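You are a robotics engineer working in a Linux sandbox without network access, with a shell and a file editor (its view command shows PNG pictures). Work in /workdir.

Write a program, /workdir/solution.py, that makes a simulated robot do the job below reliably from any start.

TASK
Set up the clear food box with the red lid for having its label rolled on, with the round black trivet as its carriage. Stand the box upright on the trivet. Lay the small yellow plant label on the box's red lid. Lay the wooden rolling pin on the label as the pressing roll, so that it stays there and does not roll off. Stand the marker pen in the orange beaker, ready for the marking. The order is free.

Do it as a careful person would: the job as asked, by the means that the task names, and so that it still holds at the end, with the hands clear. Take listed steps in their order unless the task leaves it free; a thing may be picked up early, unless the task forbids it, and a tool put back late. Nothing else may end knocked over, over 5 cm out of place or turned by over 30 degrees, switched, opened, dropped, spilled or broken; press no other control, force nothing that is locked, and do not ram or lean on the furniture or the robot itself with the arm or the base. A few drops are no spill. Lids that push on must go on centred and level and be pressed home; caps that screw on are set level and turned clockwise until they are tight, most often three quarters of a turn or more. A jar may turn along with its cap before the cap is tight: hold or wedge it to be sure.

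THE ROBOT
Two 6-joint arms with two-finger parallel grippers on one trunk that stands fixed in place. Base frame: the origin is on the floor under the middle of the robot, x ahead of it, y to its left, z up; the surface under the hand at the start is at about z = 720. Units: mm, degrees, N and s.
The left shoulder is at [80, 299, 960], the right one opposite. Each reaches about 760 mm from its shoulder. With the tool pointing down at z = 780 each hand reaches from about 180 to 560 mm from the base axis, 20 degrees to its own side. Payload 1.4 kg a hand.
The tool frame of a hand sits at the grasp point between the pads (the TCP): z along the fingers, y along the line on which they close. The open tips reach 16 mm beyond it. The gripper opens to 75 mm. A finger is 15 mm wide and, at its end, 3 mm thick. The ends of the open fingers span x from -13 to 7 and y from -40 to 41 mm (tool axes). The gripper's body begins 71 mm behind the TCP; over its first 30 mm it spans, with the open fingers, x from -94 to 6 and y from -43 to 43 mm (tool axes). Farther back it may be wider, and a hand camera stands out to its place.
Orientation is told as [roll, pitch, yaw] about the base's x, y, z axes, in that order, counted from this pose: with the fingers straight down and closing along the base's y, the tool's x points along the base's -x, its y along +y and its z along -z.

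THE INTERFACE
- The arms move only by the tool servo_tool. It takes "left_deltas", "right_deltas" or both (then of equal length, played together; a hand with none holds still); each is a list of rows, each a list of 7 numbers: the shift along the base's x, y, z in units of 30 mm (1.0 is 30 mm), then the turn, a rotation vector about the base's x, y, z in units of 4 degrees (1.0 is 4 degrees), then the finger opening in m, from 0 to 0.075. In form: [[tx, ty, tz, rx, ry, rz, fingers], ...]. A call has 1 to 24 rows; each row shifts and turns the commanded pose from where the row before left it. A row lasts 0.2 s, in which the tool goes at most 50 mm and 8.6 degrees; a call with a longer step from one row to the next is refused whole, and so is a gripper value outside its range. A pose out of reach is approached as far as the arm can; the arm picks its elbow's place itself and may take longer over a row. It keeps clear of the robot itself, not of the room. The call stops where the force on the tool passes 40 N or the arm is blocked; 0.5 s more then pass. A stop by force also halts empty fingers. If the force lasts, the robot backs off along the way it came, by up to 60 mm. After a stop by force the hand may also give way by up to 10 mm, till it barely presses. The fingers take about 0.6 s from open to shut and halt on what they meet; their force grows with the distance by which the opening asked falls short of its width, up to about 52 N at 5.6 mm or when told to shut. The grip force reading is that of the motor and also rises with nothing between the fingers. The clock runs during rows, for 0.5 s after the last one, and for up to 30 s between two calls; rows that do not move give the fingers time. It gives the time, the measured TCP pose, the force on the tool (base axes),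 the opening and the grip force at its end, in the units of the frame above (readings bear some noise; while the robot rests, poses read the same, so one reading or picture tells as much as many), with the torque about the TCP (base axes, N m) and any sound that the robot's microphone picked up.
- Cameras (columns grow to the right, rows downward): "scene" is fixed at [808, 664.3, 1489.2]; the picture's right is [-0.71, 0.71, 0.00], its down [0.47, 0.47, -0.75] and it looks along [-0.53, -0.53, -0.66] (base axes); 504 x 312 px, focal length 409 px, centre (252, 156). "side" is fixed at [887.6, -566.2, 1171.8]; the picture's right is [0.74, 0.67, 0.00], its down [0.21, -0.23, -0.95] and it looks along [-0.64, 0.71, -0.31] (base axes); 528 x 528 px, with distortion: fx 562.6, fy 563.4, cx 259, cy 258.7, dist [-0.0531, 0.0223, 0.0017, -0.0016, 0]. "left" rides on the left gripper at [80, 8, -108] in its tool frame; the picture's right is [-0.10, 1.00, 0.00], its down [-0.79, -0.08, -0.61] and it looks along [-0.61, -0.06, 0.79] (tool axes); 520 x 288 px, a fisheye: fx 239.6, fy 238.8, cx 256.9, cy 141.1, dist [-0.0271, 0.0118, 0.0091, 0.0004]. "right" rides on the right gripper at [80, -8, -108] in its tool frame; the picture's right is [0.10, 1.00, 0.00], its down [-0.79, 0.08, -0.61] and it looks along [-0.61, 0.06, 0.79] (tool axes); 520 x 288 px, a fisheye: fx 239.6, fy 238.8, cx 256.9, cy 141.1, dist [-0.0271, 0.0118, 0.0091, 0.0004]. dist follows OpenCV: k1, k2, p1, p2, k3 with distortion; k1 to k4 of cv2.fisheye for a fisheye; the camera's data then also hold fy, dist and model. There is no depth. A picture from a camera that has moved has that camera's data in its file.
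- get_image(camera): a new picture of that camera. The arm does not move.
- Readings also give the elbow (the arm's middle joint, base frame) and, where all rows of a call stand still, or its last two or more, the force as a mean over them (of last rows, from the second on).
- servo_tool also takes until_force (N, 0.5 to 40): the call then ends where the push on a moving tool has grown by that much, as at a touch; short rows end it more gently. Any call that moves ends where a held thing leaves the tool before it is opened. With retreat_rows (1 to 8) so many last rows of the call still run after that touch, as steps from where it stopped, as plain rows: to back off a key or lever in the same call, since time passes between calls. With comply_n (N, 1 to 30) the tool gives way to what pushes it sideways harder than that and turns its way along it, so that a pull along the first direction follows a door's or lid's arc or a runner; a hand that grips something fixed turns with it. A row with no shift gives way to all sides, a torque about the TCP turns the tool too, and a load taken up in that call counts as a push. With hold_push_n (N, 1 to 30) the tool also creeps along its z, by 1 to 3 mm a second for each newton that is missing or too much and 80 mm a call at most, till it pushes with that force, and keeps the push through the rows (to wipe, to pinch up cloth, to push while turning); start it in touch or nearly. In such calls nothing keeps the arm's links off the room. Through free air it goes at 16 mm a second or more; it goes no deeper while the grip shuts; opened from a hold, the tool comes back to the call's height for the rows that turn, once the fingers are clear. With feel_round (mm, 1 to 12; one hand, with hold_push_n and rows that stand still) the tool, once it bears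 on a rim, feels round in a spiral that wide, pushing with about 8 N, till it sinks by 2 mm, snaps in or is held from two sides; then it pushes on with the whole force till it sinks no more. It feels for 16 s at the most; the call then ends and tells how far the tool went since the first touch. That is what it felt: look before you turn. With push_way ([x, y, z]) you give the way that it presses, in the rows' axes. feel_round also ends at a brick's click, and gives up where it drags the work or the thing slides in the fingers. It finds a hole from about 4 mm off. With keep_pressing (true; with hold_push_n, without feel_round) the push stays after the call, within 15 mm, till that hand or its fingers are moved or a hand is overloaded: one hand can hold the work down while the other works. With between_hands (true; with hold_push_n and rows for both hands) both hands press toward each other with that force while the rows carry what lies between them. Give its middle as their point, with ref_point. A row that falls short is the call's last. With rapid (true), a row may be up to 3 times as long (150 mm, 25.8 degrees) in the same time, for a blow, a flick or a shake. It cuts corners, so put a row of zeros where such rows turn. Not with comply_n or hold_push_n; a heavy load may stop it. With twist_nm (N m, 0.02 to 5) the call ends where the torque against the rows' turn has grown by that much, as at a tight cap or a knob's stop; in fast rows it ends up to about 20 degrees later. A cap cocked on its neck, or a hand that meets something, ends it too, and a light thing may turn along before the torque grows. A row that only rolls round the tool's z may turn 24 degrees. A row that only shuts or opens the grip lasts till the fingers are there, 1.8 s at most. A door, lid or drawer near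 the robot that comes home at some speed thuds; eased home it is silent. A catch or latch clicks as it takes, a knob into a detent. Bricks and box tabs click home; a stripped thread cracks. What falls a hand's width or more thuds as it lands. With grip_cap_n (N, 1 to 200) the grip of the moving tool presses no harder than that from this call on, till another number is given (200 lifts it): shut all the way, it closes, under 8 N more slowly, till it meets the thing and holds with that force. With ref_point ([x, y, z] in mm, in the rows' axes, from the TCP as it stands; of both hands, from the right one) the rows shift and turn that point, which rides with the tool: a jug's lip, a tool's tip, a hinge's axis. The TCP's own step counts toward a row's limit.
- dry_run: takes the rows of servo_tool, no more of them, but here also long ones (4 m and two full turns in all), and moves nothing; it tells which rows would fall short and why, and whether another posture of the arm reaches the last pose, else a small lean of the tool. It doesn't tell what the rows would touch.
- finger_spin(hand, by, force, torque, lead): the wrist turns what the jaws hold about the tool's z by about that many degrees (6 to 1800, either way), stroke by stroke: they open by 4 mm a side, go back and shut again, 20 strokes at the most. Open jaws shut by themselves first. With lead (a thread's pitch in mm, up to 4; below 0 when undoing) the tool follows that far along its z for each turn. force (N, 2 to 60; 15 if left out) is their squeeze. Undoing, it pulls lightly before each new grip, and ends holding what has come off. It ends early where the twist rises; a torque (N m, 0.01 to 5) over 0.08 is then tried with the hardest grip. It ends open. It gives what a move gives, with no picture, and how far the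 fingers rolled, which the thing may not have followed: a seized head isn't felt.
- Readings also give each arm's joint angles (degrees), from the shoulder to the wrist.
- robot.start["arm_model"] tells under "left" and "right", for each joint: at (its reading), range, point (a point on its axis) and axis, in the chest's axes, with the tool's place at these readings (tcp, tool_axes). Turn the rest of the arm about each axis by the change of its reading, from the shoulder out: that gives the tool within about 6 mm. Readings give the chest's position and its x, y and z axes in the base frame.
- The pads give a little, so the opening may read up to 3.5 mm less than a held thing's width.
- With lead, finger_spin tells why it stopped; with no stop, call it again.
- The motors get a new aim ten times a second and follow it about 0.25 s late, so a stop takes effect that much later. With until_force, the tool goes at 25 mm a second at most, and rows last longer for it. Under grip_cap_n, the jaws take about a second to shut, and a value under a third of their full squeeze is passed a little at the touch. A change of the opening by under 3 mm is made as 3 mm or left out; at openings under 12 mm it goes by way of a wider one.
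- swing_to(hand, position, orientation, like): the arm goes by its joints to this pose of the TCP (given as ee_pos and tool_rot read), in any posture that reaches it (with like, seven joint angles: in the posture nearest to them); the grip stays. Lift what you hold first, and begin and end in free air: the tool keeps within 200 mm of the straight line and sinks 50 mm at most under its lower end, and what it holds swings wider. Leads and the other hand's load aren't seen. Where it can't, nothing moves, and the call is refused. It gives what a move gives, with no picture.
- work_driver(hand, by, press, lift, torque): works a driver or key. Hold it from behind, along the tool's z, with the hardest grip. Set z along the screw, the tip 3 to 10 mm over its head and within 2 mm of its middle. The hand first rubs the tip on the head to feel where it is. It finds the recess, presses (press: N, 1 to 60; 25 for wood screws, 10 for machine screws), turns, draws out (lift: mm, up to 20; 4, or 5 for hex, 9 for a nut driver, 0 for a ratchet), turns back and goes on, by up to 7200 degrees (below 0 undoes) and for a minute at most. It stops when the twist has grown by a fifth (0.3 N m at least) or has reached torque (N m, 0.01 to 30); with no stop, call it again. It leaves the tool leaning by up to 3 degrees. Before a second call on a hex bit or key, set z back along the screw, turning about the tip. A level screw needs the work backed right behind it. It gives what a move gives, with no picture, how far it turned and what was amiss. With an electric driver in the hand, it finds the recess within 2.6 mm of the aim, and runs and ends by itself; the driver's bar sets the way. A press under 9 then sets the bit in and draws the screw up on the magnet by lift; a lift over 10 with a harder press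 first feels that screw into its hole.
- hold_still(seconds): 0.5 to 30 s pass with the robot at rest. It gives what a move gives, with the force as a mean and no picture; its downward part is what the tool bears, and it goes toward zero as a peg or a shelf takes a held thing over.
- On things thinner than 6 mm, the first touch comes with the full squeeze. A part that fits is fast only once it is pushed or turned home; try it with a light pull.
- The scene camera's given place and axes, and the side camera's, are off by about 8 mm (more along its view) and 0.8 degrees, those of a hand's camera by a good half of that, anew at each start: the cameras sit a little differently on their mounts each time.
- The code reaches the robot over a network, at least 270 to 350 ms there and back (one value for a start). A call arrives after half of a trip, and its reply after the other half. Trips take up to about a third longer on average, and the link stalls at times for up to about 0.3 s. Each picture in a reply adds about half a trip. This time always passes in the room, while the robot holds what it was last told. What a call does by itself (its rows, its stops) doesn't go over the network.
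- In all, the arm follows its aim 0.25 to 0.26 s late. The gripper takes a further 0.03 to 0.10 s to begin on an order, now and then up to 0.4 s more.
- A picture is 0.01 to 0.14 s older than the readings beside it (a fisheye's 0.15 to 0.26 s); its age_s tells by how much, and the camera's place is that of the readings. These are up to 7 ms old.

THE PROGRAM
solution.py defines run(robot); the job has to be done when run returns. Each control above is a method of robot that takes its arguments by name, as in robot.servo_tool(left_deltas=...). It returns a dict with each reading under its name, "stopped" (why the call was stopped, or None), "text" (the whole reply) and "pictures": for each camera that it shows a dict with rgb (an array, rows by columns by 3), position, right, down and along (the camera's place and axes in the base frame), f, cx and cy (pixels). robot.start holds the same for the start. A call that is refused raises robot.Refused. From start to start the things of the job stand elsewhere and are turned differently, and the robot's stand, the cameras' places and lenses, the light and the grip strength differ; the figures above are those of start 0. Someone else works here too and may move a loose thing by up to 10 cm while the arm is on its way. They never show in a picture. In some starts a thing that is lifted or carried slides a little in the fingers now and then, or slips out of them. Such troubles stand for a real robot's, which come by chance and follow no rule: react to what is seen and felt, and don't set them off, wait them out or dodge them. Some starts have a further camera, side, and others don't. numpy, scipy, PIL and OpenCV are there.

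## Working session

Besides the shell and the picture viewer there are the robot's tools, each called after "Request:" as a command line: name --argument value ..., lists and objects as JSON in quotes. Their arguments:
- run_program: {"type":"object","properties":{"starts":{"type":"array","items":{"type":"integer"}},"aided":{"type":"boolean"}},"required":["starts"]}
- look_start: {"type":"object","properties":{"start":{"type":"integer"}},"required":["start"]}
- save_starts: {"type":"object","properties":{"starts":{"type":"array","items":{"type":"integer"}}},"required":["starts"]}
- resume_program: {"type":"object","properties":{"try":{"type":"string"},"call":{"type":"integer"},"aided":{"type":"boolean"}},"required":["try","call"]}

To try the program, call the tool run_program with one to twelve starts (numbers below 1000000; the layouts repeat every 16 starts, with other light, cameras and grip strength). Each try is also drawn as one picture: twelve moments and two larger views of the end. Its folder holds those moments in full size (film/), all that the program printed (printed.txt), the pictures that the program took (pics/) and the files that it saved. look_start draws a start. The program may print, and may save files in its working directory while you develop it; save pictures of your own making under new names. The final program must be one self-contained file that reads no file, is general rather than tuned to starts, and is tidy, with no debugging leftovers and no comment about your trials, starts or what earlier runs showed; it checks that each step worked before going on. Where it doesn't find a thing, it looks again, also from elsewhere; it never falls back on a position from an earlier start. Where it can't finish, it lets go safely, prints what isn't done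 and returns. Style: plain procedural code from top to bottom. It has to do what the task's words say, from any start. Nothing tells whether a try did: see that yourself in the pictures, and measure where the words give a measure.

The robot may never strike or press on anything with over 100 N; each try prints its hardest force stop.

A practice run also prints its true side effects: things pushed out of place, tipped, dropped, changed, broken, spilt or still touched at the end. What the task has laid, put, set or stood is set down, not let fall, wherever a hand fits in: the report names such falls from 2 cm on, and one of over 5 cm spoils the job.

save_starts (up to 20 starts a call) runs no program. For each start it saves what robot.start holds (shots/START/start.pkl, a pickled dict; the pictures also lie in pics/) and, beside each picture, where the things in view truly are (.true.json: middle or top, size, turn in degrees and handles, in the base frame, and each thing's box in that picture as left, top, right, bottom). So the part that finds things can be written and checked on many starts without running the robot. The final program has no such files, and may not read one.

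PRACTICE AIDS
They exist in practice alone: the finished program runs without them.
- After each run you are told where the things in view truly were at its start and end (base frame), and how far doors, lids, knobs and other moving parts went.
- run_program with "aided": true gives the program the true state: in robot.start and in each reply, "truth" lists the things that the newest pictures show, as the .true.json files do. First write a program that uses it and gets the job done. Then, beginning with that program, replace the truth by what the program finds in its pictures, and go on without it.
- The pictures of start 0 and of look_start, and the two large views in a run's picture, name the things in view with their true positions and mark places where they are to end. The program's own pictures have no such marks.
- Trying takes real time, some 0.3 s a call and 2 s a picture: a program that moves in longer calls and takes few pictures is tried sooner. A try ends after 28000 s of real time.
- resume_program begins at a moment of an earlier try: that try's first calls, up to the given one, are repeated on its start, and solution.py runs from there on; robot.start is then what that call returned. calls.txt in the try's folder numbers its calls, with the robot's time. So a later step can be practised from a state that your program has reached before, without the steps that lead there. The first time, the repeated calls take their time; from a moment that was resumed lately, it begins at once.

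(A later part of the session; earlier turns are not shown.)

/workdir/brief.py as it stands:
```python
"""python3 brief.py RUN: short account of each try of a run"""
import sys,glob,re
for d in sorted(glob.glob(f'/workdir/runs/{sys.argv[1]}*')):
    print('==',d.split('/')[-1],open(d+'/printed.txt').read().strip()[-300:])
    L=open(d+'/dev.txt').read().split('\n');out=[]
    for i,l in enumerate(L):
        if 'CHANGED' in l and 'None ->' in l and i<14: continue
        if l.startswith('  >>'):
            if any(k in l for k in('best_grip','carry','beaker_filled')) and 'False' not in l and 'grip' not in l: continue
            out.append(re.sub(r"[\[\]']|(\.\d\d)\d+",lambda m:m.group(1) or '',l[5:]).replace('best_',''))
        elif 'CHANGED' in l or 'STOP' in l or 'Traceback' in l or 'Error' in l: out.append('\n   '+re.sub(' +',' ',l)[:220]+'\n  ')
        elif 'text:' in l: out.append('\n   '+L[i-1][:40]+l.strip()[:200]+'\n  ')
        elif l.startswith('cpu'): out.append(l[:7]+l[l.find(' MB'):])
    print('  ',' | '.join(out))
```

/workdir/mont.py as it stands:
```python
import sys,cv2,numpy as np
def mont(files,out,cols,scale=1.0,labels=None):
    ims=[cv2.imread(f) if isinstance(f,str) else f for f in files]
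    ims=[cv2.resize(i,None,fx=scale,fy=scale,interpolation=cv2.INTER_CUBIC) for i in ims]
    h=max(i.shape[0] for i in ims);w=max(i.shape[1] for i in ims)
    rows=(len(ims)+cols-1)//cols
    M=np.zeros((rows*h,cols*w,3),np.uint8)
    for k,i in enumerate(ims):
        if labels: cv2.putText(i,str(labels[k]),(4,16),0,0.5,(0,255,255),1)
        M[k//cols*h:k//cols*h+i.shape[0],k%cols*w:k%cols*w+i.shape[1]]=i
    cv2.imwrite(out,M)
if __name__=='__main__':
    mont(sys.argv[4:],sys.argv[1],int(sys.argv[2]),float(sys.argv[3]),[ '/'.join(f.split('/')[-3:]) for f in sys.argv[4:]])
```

Request:
run_program --starts '[114,115,116,117,118,119,120,121]' --aided true

```text
start 114: the program ran to its end; ended at 935 s after 578 calls; force stops 0; side effects: none; picture: runs/045_start114/film.png
truly, at the start (base frame, mm): food box middle [490.0, -192.0, 750.0], turned -90.0 degrees; trivet middle [500.0, -12.0, 729.0], turned -90.0 degrees; plant label middle [600.0, 148.0, 813.0], turned -90.0 degrees; lid middle [490.0, -192.0, 779.0], turned -90.0 degrees; rolling pin middle [350.0, -2.0, 748.0], turned -90.0 degrees; marker pen middle [477.0, 216.0, 729.0], turned -138.0 degrees; orange beaker middle [514.0, 380.0, 778.0], turned -119.0 degrees; tumbler middle [600.0, 148.0, 766.0], turned -90.0 degrees
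truly, at the end (base frame, mm): food box middle [503.0, -13.0, 768.0], turned -89.0 degrees; trivet middle [500.0, -12.0, 729.0], turned -90.0 degrees; plant label middle [503.0, -47.0, 806.0], turned -178.0 degrees; lid middle [503.0, -13.0, 797.0], turned -89.0 degrees; rolling pin middle [500.0, -45.0, 835.0], turned -90.0 degrees; marker pen middle [529.0, 381.0, 790.0], turned 6.0 degrees; orange beaker middle [515.0, 380.0, 778.0], turned -119.0 degrees; tumbler middle [600.0, 148.0, 766.0], turned -90.0 degrees; measuring jug middle [702.0, -352.0, 792.0], turned -108.0 degrees
truly, parts that move: kitchen scale tare button slides from 0 (shut) to 2 (open) mm: -0 at the start, -0 to -0 on the way, -0 at the end; mill crank turns from 0 (shut) to 360 (open) degrees: 0 at the start, 0 to 0 on the way, 0 at the end
Done.

start 115: the program ran to its end; ended at 412 s after 291 calls; force stops 0; side effects: none; picture: runs/045_start115/film.png
truly, at the start (base frame, mm): food box middle [440.0, -252.0, 750.0], turned -90.0 degrees; trivet middle [450.0, -72.0, 729.0], turned -90.0 degrees; plant label middle [550.0, 88.0, 813.0], turned -90.0 degrees; lid middle [440.0, -252.0, 779.0], turned -90.0 degrees; rolling pin middle [286.0, -141.0, 748.0], turned -94.0 degrees; marker pen middle [356.0, 202.0, 729.0], turned -6.0 degrees; orange beaker middle [466.0, 344.0, 778.0], turned 93.0 degrees; tumbler middle [550.0, 88.0, 766.0], turned -90.0 degrees
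truly, at the end (base frame, mm): food box middle [453.0, -73.0, 768.0], turned -89.0 degrees; trivet middle [450.0, -72.0, 729.0], turned -90.0 degrees; plant label middle [452.0, -109.0, 806.0], turned -179.0 degrees; lid middle [453.0, -73.0, 797.0], turned -89.0 degrees; rolling pin middle [448.0, -98.0, 834.0], turned -89.0 degrees; marker pen middle [475.0, 357.0, 790.0], turned 73.0 degrees; orange beaker middle [466.0, 344.0, 778.0], turned 93.0 degrees; measuring jug middle [650.0, -412.0, 792.0], turned -110.0 degrees; tumbler middle [550.0, 88.0, 766.0], turned -90.0 degrees; hand scoop middle [665.0, -247.0, 741.0], turned -4.0 degrees; blue canister cap middle [759.0, 263.0, 907.0], turned -87.0 degrees
truly, parts that move: kitchen scale tare button slides from 0 (shut) to 2 (open) mm: -0 at the start, -0 to -0 on the way, -0 at the end
Done.

start 116: the program ran to its end; ended at 431 s after 294 calls; force stops 0; side effects: none; picture: runs/045_start116/film.png
truly, at the start (base frame, mm): food box middle [490.0, -207.0, 750.0], turned -90.0 degrees; trivet middle [500.0, -27.0, 729.0], turned -90.0 degrees; plant label middle [600.0, 133.0, 813.0], turned -90.0 degrees; lid middle [490.0, -207.0, 779.0], turned -90.0 degrees; rolling pin middle [350.0, -17.0, 748.0], turned -90.0 degrees; marker pen middle [439.0, 241.0, 729.0], turned 105.0 degrees; orange beaker middle [508.0, 392.0, 778.0], turned -123.0 degrees; tumbler middle [600.0, 133.0, 766.0], turned -90.0 degrees
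truly, at the end (base frame, mm): food box middle [502.0, -27.0, 768.0], turned -90.0 degrees; trivet middle [500.0, -27.0, 729.0], turned -90.0 degrees; plant label middle [501.0, -63.0, 806.0], turned 179.0 degrees; lid middle [502.0, -27.0, 797.0], turned -90.0 degrees; rolling pin middle [495.0, -57.0, 835.0], turned -89.0 degrees; marker pen middle [522.0, 383.0, 790.0], turned 150.0 degrees; orange beaker middle [509.0, 391.0, 778.0], turned -123.0 degrees; tumbler middle [600.0, 133.0, 766.0], turned -90.0 degrees; measuring jug middle [700.0, -367.0, 792.0], turned -110.0 degrees
truly, parts that move: kitchen scale tare button slides from 0 (shut) to 2 (open) mm: -0 at the start, -0 to -0 on the way, -0 at the end
Done.

start 117: the program ran to its end; ended at 427 s after 303 calls; force stops 0; side effects: none; picture: runs/045_start117/film.png
truly, at the start (base frame, mm): food box middle [490.0, -260.0, 750.0], turned -90.0 degrees; trivet middle [500.0, -80.0, 729.0], turned -90.0 degrees; plant label middle [600.0, 80.0, 813.0], turned -90.0 degrees; lid middle [490.0, -260.0, 779.0], turned -90.0 degrees; rolling pin middle [350.0, -70.0, 748.0], turned -90.0 degrees; marker pen middle [453.0, 126.0, 729.0], turned -123.0 degrees; orange beaker middle [575.0, 210.0, 778.0], turned -23.0 degrees; tumbler middle [600.0, 80.0, 766.0], turned -90.0 degrees
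truly, at the end (base frame, mm): food box middle [505.0, -78.0, 768.0], turned -88.0 degrees; trivet middle [500.0, -80.0, 729.0], turned -90.0 degrees; plant label middle [496.0, -116.0, 806.0], turned -166.0 degrees; lid middle [505.0, -79.0, 797.0], turned -88.0 degrees; rolling pin middle [495.0, -108.0, 834.0], turned -88.0 degrees; marker pen middle [586.0, 214.0, 789.0], turned 33.0 degrees; orange beaker middle [576.0, 210.0, 778.0], turned -23.0 degrees; measuring jug middle [700.0, -420.0, 792.0], turned -110.0 degrees; tumbler middle [600.0, 80.0, 766.0], turned -90.0 degrees
truly, parts that move: kitchen scale tare button slides from 0 (shut) to 2 (open) mm: -0 at the start, -0 to -0 on the way, -0 at the end
Done.

start 118: the program ran to its end; ended at 580 s after 403 calls; force stops 0; side effects: none; picture: runs/045_start118/film.png
truly, at the start (base frame, mm): food box middle [440.0, -150.0, 750.0], turned -90.0 degrees; trivet middle [450.0, 30.0, 729.0], turned -90.0 degrees; plant label middle [550.0, 190.0, 813.0], turned -90.0 degrees; lid middle [440.0, -150.0, 779.0], turned -90.0 degrees; rolling pin middle [291.0, 47.0, 748.0], turned -87.0 degrees; marker pen middle [398.0, 256.0, 729.0], turned 51.0 degrees; orange beaker middle [413.0, 402.0, 778.0], turned 139.0 degrees; measuring jug middle [650.0, -310.0, 792.0], turned -110.0 degrees; hand scoop middle [665.0, -145.0, 741.0], turned -4.0 degrees; tumbler middle [550.0, 190.0, 766.0], turned -90.0 degrees; kitchen scale tare button middle [664.0, -15.0, 739.0], slid to -0.0 (shut 0.0, open 2.0)
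truly, at the end (base frame, mm): food box middle [454.0, 29.0, 768.0], turned -90.0 degrees; trivet middle [450.0, 30.0, 729.0], turned -90.0 degrees; plant label middle [455.0, -6.0, 806.0], turned 179.0 degrees; lid middle [454.0, 29.0, 797.0], turned -90.0 degrees; rolling pin middle [450.0, 1.0, 834.0], turned -90.0 degrees; marker pen middle [411.0, 413.0, 789.0], turned 76.0 degrees; orange beaker middle [413.0, 402.0, 778.0], turned 139.0 degrees; tumbler middle [550.0, 190.0, 766.0], turned -90.0 degrees; measuring jug middle [650.0, -310.0, 792.0], turned -110.0 degrees; blue canister cap middle [759.0, 365.0, 907.0], turned -87.0 degrees
truly, parts that move: kitchen scale tare button slides from 0 (shut) to 2 (open) mm: -0 at the start, -0 to -0 on the way, -0 at the end
Done.

start 119: the program ran to its end; ended at 411 s after 300 calls; force stops 0; side effects: none; picture: runs/045_start119/film.png
truly, at the start (base frame, mm): food box middle [530.0, -240.0, 750.0], turned -90.0 degrees; trivet middle [540.0, -60.0, 729.0], turned -90.0 degrees; plant label middle [640.0, 100.0, 813.0], turned -90.0 degrees; lid middle [530.0, -240.0, 779.0], turned -90.0 degrees; rolling pin middle [378.0, 22.0, 748.0], turned -97.0 degrees; marker pen middle [476.0, 182.0, 729.0], turned 71.0 degrees; orange beaker middle [635.0, 212.0, 778.0], turned 114.0 degrees; tumbler middle [640.0, 100.0, 766.0], turned -90.0 degrees
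truly, at the end (base frame, mm): food box middle [540.0, -67.0, 768.0], turned -88.0 degrees; trivet middle [540.0, -60.0, 729.0], turned -90.0 degrees; plant label middle [531.0, -104.0, 806.0], turned -159.0 degrees; lid middle [540.0, -67.0, 797.0], turned -88.0 degrees; rolling pin middle [531.0, -87.0, 835.0], turned -87.0 degrees; marker pen middle [651.0, 216.0, 790.0], turned 29.0 degrees; orange beaker middle [636.0, 212.0, 778.0], turned 114.0 degrees; tumbler middle [640.0, 100.0, 766.0], turned -90.0 degrees
truly, parts that move: kitchen scale tare button slides from 0 (shut) to 2 (open) mm: -0 at the start, -0 to -0 on the way, -0 at the end
Done.

start 120: the program ran to its end; ended at 491 s after 304 calls; force stops 0; side effects: none; picture: runs/045_start120/film.png
truly, at the start (base frame, mm): food box middle [490.0, -176.0, 750.0], turned -90.0 degrees; trivet middle [500.0, 4.0, 729.0], turned -90.0 degrees; plant label middle [600.0, 164.0, 813.0], turned -90.0 degrees; lid middle [490.0, -176.0, 779.0], turned -90.0 degrees; rolling pin middle [350.0, 14.0, 748.0], turned -90.0 degrees; marker pen middle [455.0, 304.0, 729.0], turned -116.0 degrees; orange beaker middle [638.0, 279.0, 778.0], turned 176.0 degrees; measuring jug middle [700.0, -337.0, 792.0], turned -110.0 degrees; hand scoop middle [715.0, -171.0, 741.0], turned -4.0 degrees; tumbler middle [600.0, 164.0, 766.0], turned -90.0 degrees; kitchen scale tare button middle [714.0, -41.0, 739.0], slid to -0.0 (shut 0.0, open 2.0)
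truly, at the end (base frame, mm): food box middle [505.0, 2.0, 768.0], turned -85.0 degrees; trivet middle [500.0, 4.0, 729.0], turned -90.0 degrees; plant label middle [508.0, -33.0, 806.0], turned -176.0 degrees; lid middle [505.0, 2.0, 797.0], turned -85.0 degrees; rolling pin middle [508.0, -19.0, 835.0], turned -86.0 degrees; marker pen middle [650.0, 286.0, 789.0], turned -160.0 degrees; orange beaker middle [639.0, 279.0, 778.0], turned 176.0 degrees; measuring jug middle [700.0, -337.0, 792.0], turned -110.0 degrees; tumbler middle [600.0, 164.0, 766.0], turned -90.0 degrees
truly, parts that move: kitchen scale tare button slides from 0 (shut) to 2 (open) mm: -0 at the start, -0 to -0 on the way, -0 at the end
Done.

start 121: the program ran to its end; ended at 469 s after 341 calls; force stops 0; side effects: none; picture: runs/045_start121/film.png
truly, at the start (base frame, mm): food box middle [440.0, -147.0, 750.0], turned -90.0 degrees; trivet middle [453.0, 48.0, 729.0], turned 1.0 degrees; plant label middle [550.0, 193.0, 813.0], turned -90.0 degrees; lid middle [440.0, -147.0, 779.0], turned -90.0 degrees; rolling pin middle [294.0, 59.0, 748.0], turned 89.0 degrees; marker pen middle [431.0, 263.0, 729.0], turned 82.0 degrees; orange beaker middle [457.0, 422.0, 778.0], turned 93.0 degrees; measuring jug middle [650.0, -307.0, 792.0], turned -110.0 degrees; hand scoop middle [665.0, -142.0, 741.0], turned -4.0 degrees; tumbler middle [550.0, 193.0, 766.0], turned -90.0 degrees; kitchen scale tare button middle [664.0, -12.0, 739.0], slid to -0.0 (shut 0.0, open 2.0)
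truly, at the end (base frame, mm): food box middle [458.0, 49.0, 768.0], turned -89.0 degrees; trivet middle [453.0, 48.0, 729.0], turned 1.0 degrees; plant label middle [459.0, 9.0, 806.0], turned -180.0 degrees; lid middle [458.0, 49.0, 797.0], turned -89.0 degrees; rolling pin middle [460.0, 19.0, 835.0], turned 91.0 degrees; marker pen middle [465.0, 438.0, 790.0], turned -126.0 degrees; orange beaker middle [457.0, 422.0, 778.0], turned 93.0 degrees; tumbler middle [550.0, 193.0, 766.0], turned -90.0 degrees; measuring jug middle [650.0, -307.0, 792.0], turned -110.0 degrees; blue canister cap middle [759.0, 368.0, 907.0], turned -87.0 degrees; hand scoop middle [665.0, -142.0, 741.0], turned -4.0 degrees
truly, parts that move: kitchen scale tare button slides from 0 (shut) to 2 (open) mm: -0 at the start, -0 to -0 on the way, -0 at the end
Done.
```

```bash
cd /workdir && python3 brief.py 045 | cut -c1-700
```

```text
== 045_start114 Done.
   grip pen 1s left | take left, pen 7s True | setting left, pen 0s -1.35 | better_rest left 4s 474.3 215.9 729.1 | put left, pen 5s True | grip pen 0s left | 
    check pen 9s CHANGED [473.7 215. 729.4] -> [ 766.9 -430. 729. ] [291,-644,0]
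   | take left, pen 14s False | grip pen 3s right | 
    check pen 2s CHANGED [ 766.7 -430.3 729. ] -> [474.2 217.5 729.2] [-2,4,0]
   | take right, pen 4s False | grip pen 0s left | 
    check pen 9s CHANGED [474.4 216.6 729.3] -> [ 770.4 -427.9 729. ] [294,-642,0]
   | take left, pen 14s False | 
    check pen 3s CHANGED [ 765.2 -434.8 729. ] -> [473. 215.2 729.1] [-3,1,0]
   | grip label 0s left | 
    check label 12s CHANGED [597. 146.7 812.7] -> [752.5 521.2 813. ] [152,373,0]
   | take left, label 15s False | release label rel  97. 161.  16. tilt 0 box 503. -13. 797. | 
    check label 3s CHANGED [752.4 520.9 813. ] -> [596.9 146. 812.8] [-3,-2,0]
   | grip label 0s left | 
    check label 8s CHANGED [597.3 146.6 812.7] -> [773.5 502.7 813. ] [173,355,0]
   | take left, label 11s False | release label rel  97. 161.  16. tilt 0 box 503. -13. 797. | 
    check label 3s CHANGED [773.4 502.5 813. ] -> [597.1 145.9 812.8] [-3,-2,0]
   | grip label 0s left | 
    check label 11s CHANGED [597.3 146.3 812.7] -> [773.9 503.3 813. ] [174,355,0]
   | take left, label 15s False | release label rel  97. 161.  16. tilt 0 box 503. -13. 797. | 
    check label 3s CHANGED [773.9 503.2 813. ] -> [597.1 146. 812.8] [-3,-2,0]
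   | grip label 0s left | take left, label 30s True | setting left, label 0s 0.89 | put left, label, box 8s True | release label rel   0. -36.  15. tilt 10 box 503. -12. 797. | grip pin 0s right | take right, pin 9s True | setting right, pin 0s 0.93 | put right, pin, box 6s True | release pin rel  -3. -32.  38. tilt 19 box 503. -13. 797. | grip pen 5s left | take left, pen 7s True | setting left, pen 0s -0.94 | better_rest left 5s 393.4 213.1 729.3 | put left, pen 6s True | grip pen 0s left | take left, pen 7s True | setting left, pen 0s 0.95 | 
    check pen 0s CHANGED [502.5 376.3 935.5] -> [503.5 372.8 934.4] [-5,-1,0]
   | put left, pen, beaker 10s True | cpu 313 MB 361
== 045_start115 Done.
   grip pen 2s left | take left, pen 7s True | setting left, pen 0s 0.99 | put left, pen, beaker 7s True | grip label 0s left | take left, label 6s True | setting left, label 0s 0.90 | put left, label, box 6s True | release label rel   0. -36.  17. tilt 11 box 453. -73. 797. | grip pin 0s right | take right, pin 6s True | setting right, pin 0s 0.97 | put right, pin, box 5s True | release pin rel  -1. -26.  38. tilt 10 box 453. -73. 797. | cpu 92. MB 302
== 045_start116 Done.
   grip pen 1s left | take left, pen 6s True | setting left, pen 0s 0.86 | put left, pen, beaker 10s True | grip label 0s left | take left, label 6s True | setting left, label 0s 0.95 | put left, label, box 8s True | release label rel  -2. -36.  17. tilt 10 box 502. -27. 797. | grip pin 0s right | take right, pin 6s True | setting right, pin 0s 0.93 | put right, pin, box 6s True | release pin rel  -8. -31.  38. tilt 19 box 502. -27. 797. | cpu 99. MB 307
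== 045_start117 Done.
   grip pen 1s left | take left, pen 6s True | setting left, pen 0s 0.99 | put left, pen, beaker 9s True | grip label 1s left | take left, label 6s True | setting left, label 0s 0.84 | put left, label, box 7s True | release label rel  -7. -38.  15. tilt 9 box 504. -78. 797. | grip pin 0s right | take right, pin 8s True | setting right, pin 0s 0.97 | put right, pin, box 6s True | release pin rel  -6. -30.  38. tilt 11 box 505. -79. 797. | cpu 98. MB 309
== 045_start118 Done.
   grip pen 2s left | take left, pen 19s True | setting left, pen 0s -1.25 | better_rest left 4s 393.2 257.7 728.8 | put left, pen 5s True | grip pen 1s left | take left, pen 6s True | setting left, pen 0s 0.82 | 
   #104 t=155 travel<put<g<carry 24 l [427.8 274. 822.3] F[ 0.9 -1. 0.9] gap 0.0 g36 STOP stopped in row 6 (left hand): the held thing left the tool; the commanded pose is now the measured one 
   | put left, pen, beaker 1s False | 
    check pen 2s CHANGED None -> [392.7 251.3 729.1] [-7,1,1]
   | grip pen 1s left | take left, pen 6s True | setting left, pen 0s 0.92 | put left, pen, beaker 9s True | grip label 0s left | take left, label 20s True | setting left, label 0s 0.99 | put left, label, box 8s True | release label rel   0. -35.  20. tilt 3 box 454.  29. 797. | grip pin 0s right | take right, pin 24s True | setting right, pin 0s 0.93 | 
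   #389 t=558 glide<touch_down<put<g  3 r [text: ['heard: pop']
   | 
   #390 t=559 glide<touch_down<put<g  3 r [text: ['heard: snap']
   | put right, pin, box 5s True | release pin rel  -4. -29.  38. tilt 19 box 454.  29. 797. | cpu 170 MB 316
== 045_start119 Done.
   grip pen 1s left | take left, pen 6s True | setting left, pen 0s 0.87 | put left, pen, beaker 9s True | grip label 1s left | take left, label 6s True | setting left, label 0s 0.67 | put left, label, box 8s True | release label rel -10. -38.  15. tilt 9 box 541. -67. 797. | grip pin 0s right | take right, pin 7s True | setting right, pin 0s 0.97 | put right, pin, box 5s True | release pin rel  -6. -19.  38. tilt 10 box 541. -67. 797. | cpu 97. MB 310
== 045_start120 Done.
   grip pen 2s left | take left, pen 6s True | setting left, pen 0s 0.94 | put left, pen, beaker 9s True | grip label 0s left | take left, label 7s True | setting left, label 0s 0.95 | 
    check label 1s CHANGED [521.6 -45.4 867.5] -> [522.9 -50.8 865.9] [14,-14,1]
   | put left, label, box 7s True | release label rel   2. -36.  20. tilt 10 box 505.   2. 797. | grip pin 0s right | take right, pin 59s True | setting right, pin 0s 0.93 | put right, pin, box 5s True | release pin rel   2. -21.  37. tilt 20 box 505.   1. 798. | cpu 155 MB 312
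== 045_start121 Done.
   grip pen 1s left | 
   #35 t=59 glide<take<g<carry 7 l [420. 208.5 775.4] F[ 0.3 -0.6 0.4] gap 0.0 g0 STOP stopped in row 5 (left hand): the held thing left the tool; the commanded pose is now the measured one 
   | 
    check pen 1s CHANGED [426.2 261.3 759.9] -> [427.8 260.1 731.3] [-2,-4,2]
   | take left, pen 7s False | 
    check pen 3s CHANGED None -> [427.6 260.6 729. ] [-2,-3,0]
   | grip pen 1s left | take left, pen 6s True | setting left, pen 0s 0.91 | put left, pen, beaker 8s True | grip label 0s left | take left, label 6s True | setting left, label 0s 0.99 | put left, label, box 5s True | release label rel   0. -38.  20. tilt 1 box 457.  49. 797. | grip pin 0s right | take right, pin 7s True | setting right, pin 0s 0.93 | put right, pin, box 5s True | release pin rel   1. -29.  38. tilt 20 box 458.  49. 797. | cpu 85. MB 315
```

```bash
cd /workdir && grep -n "look \|CHANGED\|same" runs/045_start114/dev.txt | grep -v "travel" | cut -c1-170 | sed -n 8,75p
```

```text
12:#15 look 2s box:0.84[-3,-1,1] trivet:0.86[-3,-2,-1] beaker:0.81[-5,1,-1] label:0.92[-3,-1,0] pen:0.72[-3,0,0] pin:0.76[-4,0,0]
14:#22 look 1s box:0.87[-2,0,1] trivet:0.84[-3,-2,-1] beaker:0.84[-5,2,-1] label:0.99[-3,-1,0] pen:0.64[-3,0,0] pin:0.78[-3,0,0]
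16:#29 look 1s box:0.86[-2,0,1] trivet:0.86[-3,-3,-1] beaker:0.83[-5,2,-1] label:0.98[-3,-1,0] pen:0.68[-3,0,0] pin:0.78[-3,0,0]
21:#39 look 2s box:0.88[-2,0,1] trivet:0.85[-3,-3,-1] beaker:0.82[-5,2,-1] label:0.99[-3,-1,0] pen*:0.51[-4,-1,0] pin:0.79[-3,0,0]
26:#46 look 2s box:0.88[-2,-1,1] trivet:0.86[-3,-3,-1] beaker:0.83[-5,3,-1] label:0.98[-3,-1,0] pen*:0.71[-4,-1,0] pin:0.76[-3,0,0]
28:#53 look 2s box:0.87[-2,-1,1] trivet:0.86[-3,-2,-1] beaker:0.80[-5,3,-1] label:0.98[-3,-1,0] pen*:0.71[-4,0,0] pin:0.77[-3,0,0]
30:#60 look 2s box:0.88[-2,-1,1] trivet:0.87[-3,-2,-1] beaker:0.79[-5,3,-1] label:0.98[-3,-1,0] pen*:0.77[-3,2,-1] pin:0.77[-3,0,0]
42:#75 look 2s box:0.88[-2,-1,1] trivet:0.89[-3,-2,-1] beaker:0.84[-5,3,-1] label:0.96[-3,0,0] pen:0.84[-2,1,0] pin:0.80[-3,0,0]
45:#82 look 2s box:0.87[-2,0,1] trivet:0.85[-3,-2,-1] beaker:0.84[-5,3,-1] label:0.96[-3,0,0] pen:0.80[-3,1,0] pin:0.71[-3,0,0]
47:#89 look 1s box:0.86[-2,0,1] trivet:0.83[-3,-2,-1] beaker:0.82[-4,3,-1] label:0.95[-2,0,0] pen:0.73[-2,1,0] pin:0.69[-3,0,0]
49:#96 look 1s box:0.87[-2,0,1] trivet:0.82[-3,-2,-1] beaker:0.83[-4,3,-1] label:0.95[-2,0,0] pen:0.56[-2,1,0] pin:0.66[-3,0,0]
50:     check pen 9s CHANGED [473.7 215.  729.4] -> [ 766.9 -430.   729. ] [291,-644,0]
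55:#104 look 1s box:0.89[-2,0,1] trivet:0.90[-3,-2,-1] beaker:0.84[-4,3,-1] label:0.95[-2,0,0] pen:0.77[291,-644,0] pin:0.82[-3,1,0]
58:#111 look 1s box:0.91[-2,1,1] trivet:0.87[-2,-1,-1] beaker:0.84[-3,4,-1] label:0.96[-2,1,0] pen:0.50[291,-644,0] pin:0.78[-2,2,0]
59:     check pen 2s CHANGED [ 766.7 -430.3  729. ] -> [474.2 217.5 729.2] [-2,4,0]
64:#119 look 2s box:0.89[-2,1,1] trivet:0.89[-2,-1,-1] beaker:0.87[-3,4,-1] label:0.96[-1,2,0] pen:0.87[-2,3,0] pin:0.81[-2,2,0]
67:#126 look 1s box:0.86[-2,1,1] trivet:0.84[-3,-1,-1] beaker:0.85[-3,4,-1] label:0.96[-2,1,0] pen:0.79[-2,3,0] pin:0.69[-3,2,0]
69:#133 look 1s box:0.87[-2,1,1] trivet:0.85[-3,-1,-1] beaker:0.83[-3,4,-1] label:0.96[-2,1,0] pen:0.75[-1,3,0] pin:0.69[-3,2,0]
71:#140 look 1s box:0.87[-2,1,1] trivet:0.84[-3,-1,-1] beaker:0.83[-3,4,-1] label:0.96[-2,1,0] pen:0.56[-2,3,0] pin:0.68[-2,3,0]
72:     check pen 9s CHANGED [474.4 216.6 729.3] -> [ 770.4 -427.9  729. ] [294,-642,0]
77:#148 look 1s box:0.88[-2,1,1] trivet:0.90[-3,-1,-1] beaker:0.86[-3,4,-1] label:0.95[-2,1,0] pen:0.77[294,-642,0] pin:0.81[-2,3,0]
81:#157 look 2s box:0.79[-3,0,1] trivet:0.82[-3,-1,-1] beaker:0.85[-3,4,-1] label:0.86[-2,1,0] pen:0.03[293,-644,0] pin:0.67[-3,2,0]
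83:#164 look 2s box:0.75[-3,-1,1] trivet:0.79[-3,-1,-1] beaker:0.81[-3,4,-1] label:0.86[-2,0,0] pen:0.03[293,-644,0] pin:0.67[-4,2,0]
85:#171 look 2s box:0.81[-4,-1,1] trivet:0.73[-3,-1,-1] beaker:0.83[-3,3,-1] label:0.89[-2,0,0] pen:0.01[292,-645,0] pin:0.64[-4,2,0]
91:#182 look 2s box:0.84[-5,-1,1] trivet:0.73[-3,-2,-1] beaker:0.81[-3,3,-1] label:0.92[-2,0,0] pen:0.01[291,-645,0] pin:0.62[-4,2,0]
93:#189 look 2s box*:0.79[-6,-2,0] trivet:0.75[-3,-2,-1] beaker:0.82[-3,3,-1] label:0.87[-2,0,0] pen:0.02[291,-645,0] pin:0.67[-4,2,0]
95:#196 look 2s box*:0.87[-5,-2,0] trivet:0.78[-3,-2,-1] beaker:0.83[-3,3,-1] label:0.94[-3,0,0] pen:0.01[291,-646,0] pin:0.65[-4,2,0]
97:#203 look 2s box*:0.88[-6,1,-2] trivet:0.65[-4,-3,-1] beaker:0.77[-3,3,-1] label:0.86[-3,-1,0] pen:0.02[290,-647,0] pin:0.62[-5,1,0]
99:#210 look 2s box*:0.80[-6,-1,-2] trivet:0.66[-5,-2,-1] beaker:0.83[-3,2,-1] label:0.91[-3,-2,0] pen:0.01[289,-647,0] pin:0.57[-6,1,0]
107:#222 look 2s box:0.88[-5,-1,0] trivet:0.79[-5,-2,-1] beaker:0.86[-3,2,-1] label:0.93[-3,-2,0] pen:0.46[289,-649,0] pin:0.83[-5,1,0]
108:     check pen 3s CHANGED [ 765.2 -434.8  729. ] -> [473.  215.2 729.1] [-3,1,0]
111:#229 look 2s box:0.78[-5,-1,0] trivet:0.73[-5,-2,-1] beaker:0.87[-3,2,-1] label:0.66[-3,-2,0] pen:0.77[-3,1,0] pin:0.73[-5,1,0]
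113:#236 look 1s box:0.75[-5,-1,0] trivet:0.75[-5,-2,-1] beaker:0.84[-3,2,-1] label:0.48[-3,-1,0] pen:0.75[-3,1,0] pin:0.73[-5,1,0]
114:     check label 12s CHANGED [597.  146.7 812.7] -> [752.5 521.2 813. ] [152,373,0]
120:#245 look 2s box:0.87[-5,-1,0] trivet:0.77[-5,-2,-1] beaker:0.86[-3,2,-1] label:0.03[152,373,0] pen:0.83[-3,1,0] pin:0.84[-5,1,0]
121:     check label 3s CHANGED [752.4 520.9 813. ] -> [596.9 146.  812.8] [-3,-2,0]
124:#252 look 2s box:0.77[-4,-1,0] trivet:0.76[-5,-2,-1] beaker:0.87[-3,2,-1] label:0.67[-3,-2,0] pen:0.76[-3,1,0] pin:0.72[-5,1,0]
126:#259 look 2s box:0.73[-4,-2,0] trivet:0.76[-5,-2,-1] beaker:0.85[-3,2,-1] label:0.52[-3,-1,0] pen:0.71[-3,1,0] pin:0.72[-5,1,0]
127:     check label 8s CHANGED [597.3 146.6 812.7] -> [773.5 502.7 813. ] [173,355,0]
133:#268 look 2s box:0.87[-4,-2,0] trivet:0.78[-5,-2,-1] beaker:0.87[-3,2,-1] label:0.10[173,355,0] pen:0.82[-3,1,0] pin:0.83[-5,1,0]
134:     check label 3s CHANGED [773.4 502.5 813. ] -> [597.1 145.9 812.8] [-3,-2,0]
137:#275 look 2s box:0.77[-4,-2,0] trivet:0.74[-5,-2,-1] beaker:0.87[-3,2,-1] label:0.66[-3,-2,0] pen:0.76[-3,1,0] pin:0.73[-5,0,0]
139:#282 look 1s box:0.72[-4,-1,0] trivet:0.73[-5,-3,-1] beaker:0.85[-3,2,-1] label:0.52[-3,-2,0] pen:0.76[-2,1,0] pin:0.73[-5,0,0]
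140:     check label 11s CHANGED [597.3 146.3 812.7] -> [773.9 503.3 813. ] [174,355,0]
146:#291 look 2s box:0.86[-4,-1,0] trivet:0.79[-4,-2,-1] beaker:0.85[-3,2,-1] label:0.07[174,355,0] pen:0.82[-3,1,0] pin:0.82[-5,0,0]
147:     check label 3s CHANGED [773.9 503.2 813. ] -> [597.1 146.  812.8] [-3,-2,0]
150:#298 look 2s box:0.76[-4,-2,0] trivet:0.72[-4,-2,-1] beaker:0.87[-3,2,-1] label:0.67[-3,-2,0] pen:0.78[-3,1,0] pin:0.72[-5,0,0]
152:#305 look 2s box:0.75[-4,-2,0] trivet:0.72[-4,-3,-1] beaker:0.84[-3,2,-1] label:0.47[-3,-1,0] pen:0.74[-3,1,0] pin:0.72[-5,0,0]
153:     check label 12s same [-3,-1,0]
155:#312 look 2s box:0.71[-4,-2,0] trivet:0.74[-4,-3,-1] beaker:0.84[-3,2,-1] label:0.50[-2,-1,0] pen:0.73[-2,1,0] pin:0.74[-5,0,0]
156:     check label 11s same [-2,-1,0]
164:#325 look 2s box:0.77[-4,-2,0] trivet:0.71[-4,-3,-1] beaker:0.83[-3,2,-1] label*:0.42[-3,1,-1] pen:0.76[-2,1,0] pin:0.75[-5,0,0]
169:#333 look 2s box:0.78[-4,-2,0] trivet:0.70[-4,-3,-1] beaker:0.89[-3,2,-1] label*:0.57[-5,-5,-1] pen:0.81[-2,1,0] pin:0.71[-5,0,0]
171:#340 look 2s box:0.77[-4,-2,0] trivet:0.71[-4,-2,-1] beaker:0.88[-3,2,-1] label*:0.55[-5,-5,-2] pen:0.82[-2,1,0] pin:0.71[-4,0,0]
173:#347 look 2s box:0.75[-4,-2,0] trivet:0.73[-4,-2,-1] beaker:0.88[-3,2,-1] label*:0.53[-5,-4,-3] pen:0.81[-2,1,0] pin:0.73[-4,0,0]
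185:#362 look 2s box:0.78[-4,-3,0] trivet:0.81[-4,-2,-1] beaker:0.86[-3,2,-1] label:0.86[-4,-5,1] pen:0.84[-2,1,0] pin:0.83[-4,0,0]
188:#369 look 2s box:0.76[-6,-4,0] trivet:0.78[-5,-4,-1] beaker:0.83[-3,0,-1] label:0.91[-6,-6,1] pen:0.80[-3,-1,0] pin:0.72[-6,-1,0]
190:#376 look 2s box:0.73[-7,-4,0] trivet:0.74[-5,-4,-1] beaker:0.81[-3,0,-1] label:0.93[-6,-7,1] pen:0.81[-3,-1,0] pin:0.68[-6,-1,0]
192:#383 look 2s box:0.79[-7,-4,0] trivet:0.71[-5,-4,-1] beaker:0.82[-3,-1,-1] label:0.81[-6,-7,1] pen:0.82[-3,-1,0] pin:0.66[-7,-1,0]
200:#396 look 2s box:0.80[-7,-4,0] trivet:0.75[-5,-4,-1] beaker:0.83[-3,-1,-1] label:0.94[-6,-7,1] pen:0.83[-3,-1,0] pin*:0.51[-7,-2,1]
204:#403 look 2s box:0.78[-6,-4,0] trivet:0.77[-5,-4,-1] beaker:0.83[-3,0,-1] label:0.59[-6,-7,1] pen:0.83[-3,-1,0] pin*:0.51[-5,-2,0]
206:#410 look 3s box:0.83[-6,-4,0] trivet:0.78[-5,-4,-1] beaker:0.82[-3,0,-1] label:0.34[-6,-7,1] pen:0.82[-3,-1,0] pin*:0.48[-6,-2,0]
224:#431 look 2s box:0.84[-6,-3,0] trivet:0.72[-5,-4,-1] beaker:0.87[-3,0,-1] label:0.54[-6,-6,0] pen:0.86[-3,-1,0] pin:0.52[-6,-1,0]
225:     check pin 21s same [-6,-1,0]
229:#439 look 2s box:0.84[-6,-3,0] trivet:0.66[-5,-4,-1] beaker:0.81[-3,0,-1] label:0.56[-6,-6,0] pen:0.79[-3,-1,0] pin:0.50[-6,-1,0]
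231:#446 look 2s box:0.82[-6,-3,0] trivet:0.66[-5,-4,-1] beaker:0.82[-3,0,-1] label:0.56[-5,-6,0] pen:0.66[-3,-1,0] pin:0.49[-6,-1,0]
233:#453 look 2s box:0.85[-6,-3,0] trivet:0.67[-5,-4,-1] beaker:0.84[-3,0,-1] label:0.56[-5,-6,0] pen:0.66[-3,-1,0] pin:0.48[-6,-1,0]
241:#466 look 2s box:0.85[-6,-3,0] trivet:0.65[-5,-4,-1] beaker:0.84[-3,0,-1] label:0.56[-5,-6,0] pen*:0.58[-4,-1,-1] pin:0.51[-6,-1,0]
```

```bash
cd /workdir && python3 show.py 045_start114 96:left,96:right,104:right,104:scene,236:left,236:scene 1.6 3
```

```text
(no output)
```

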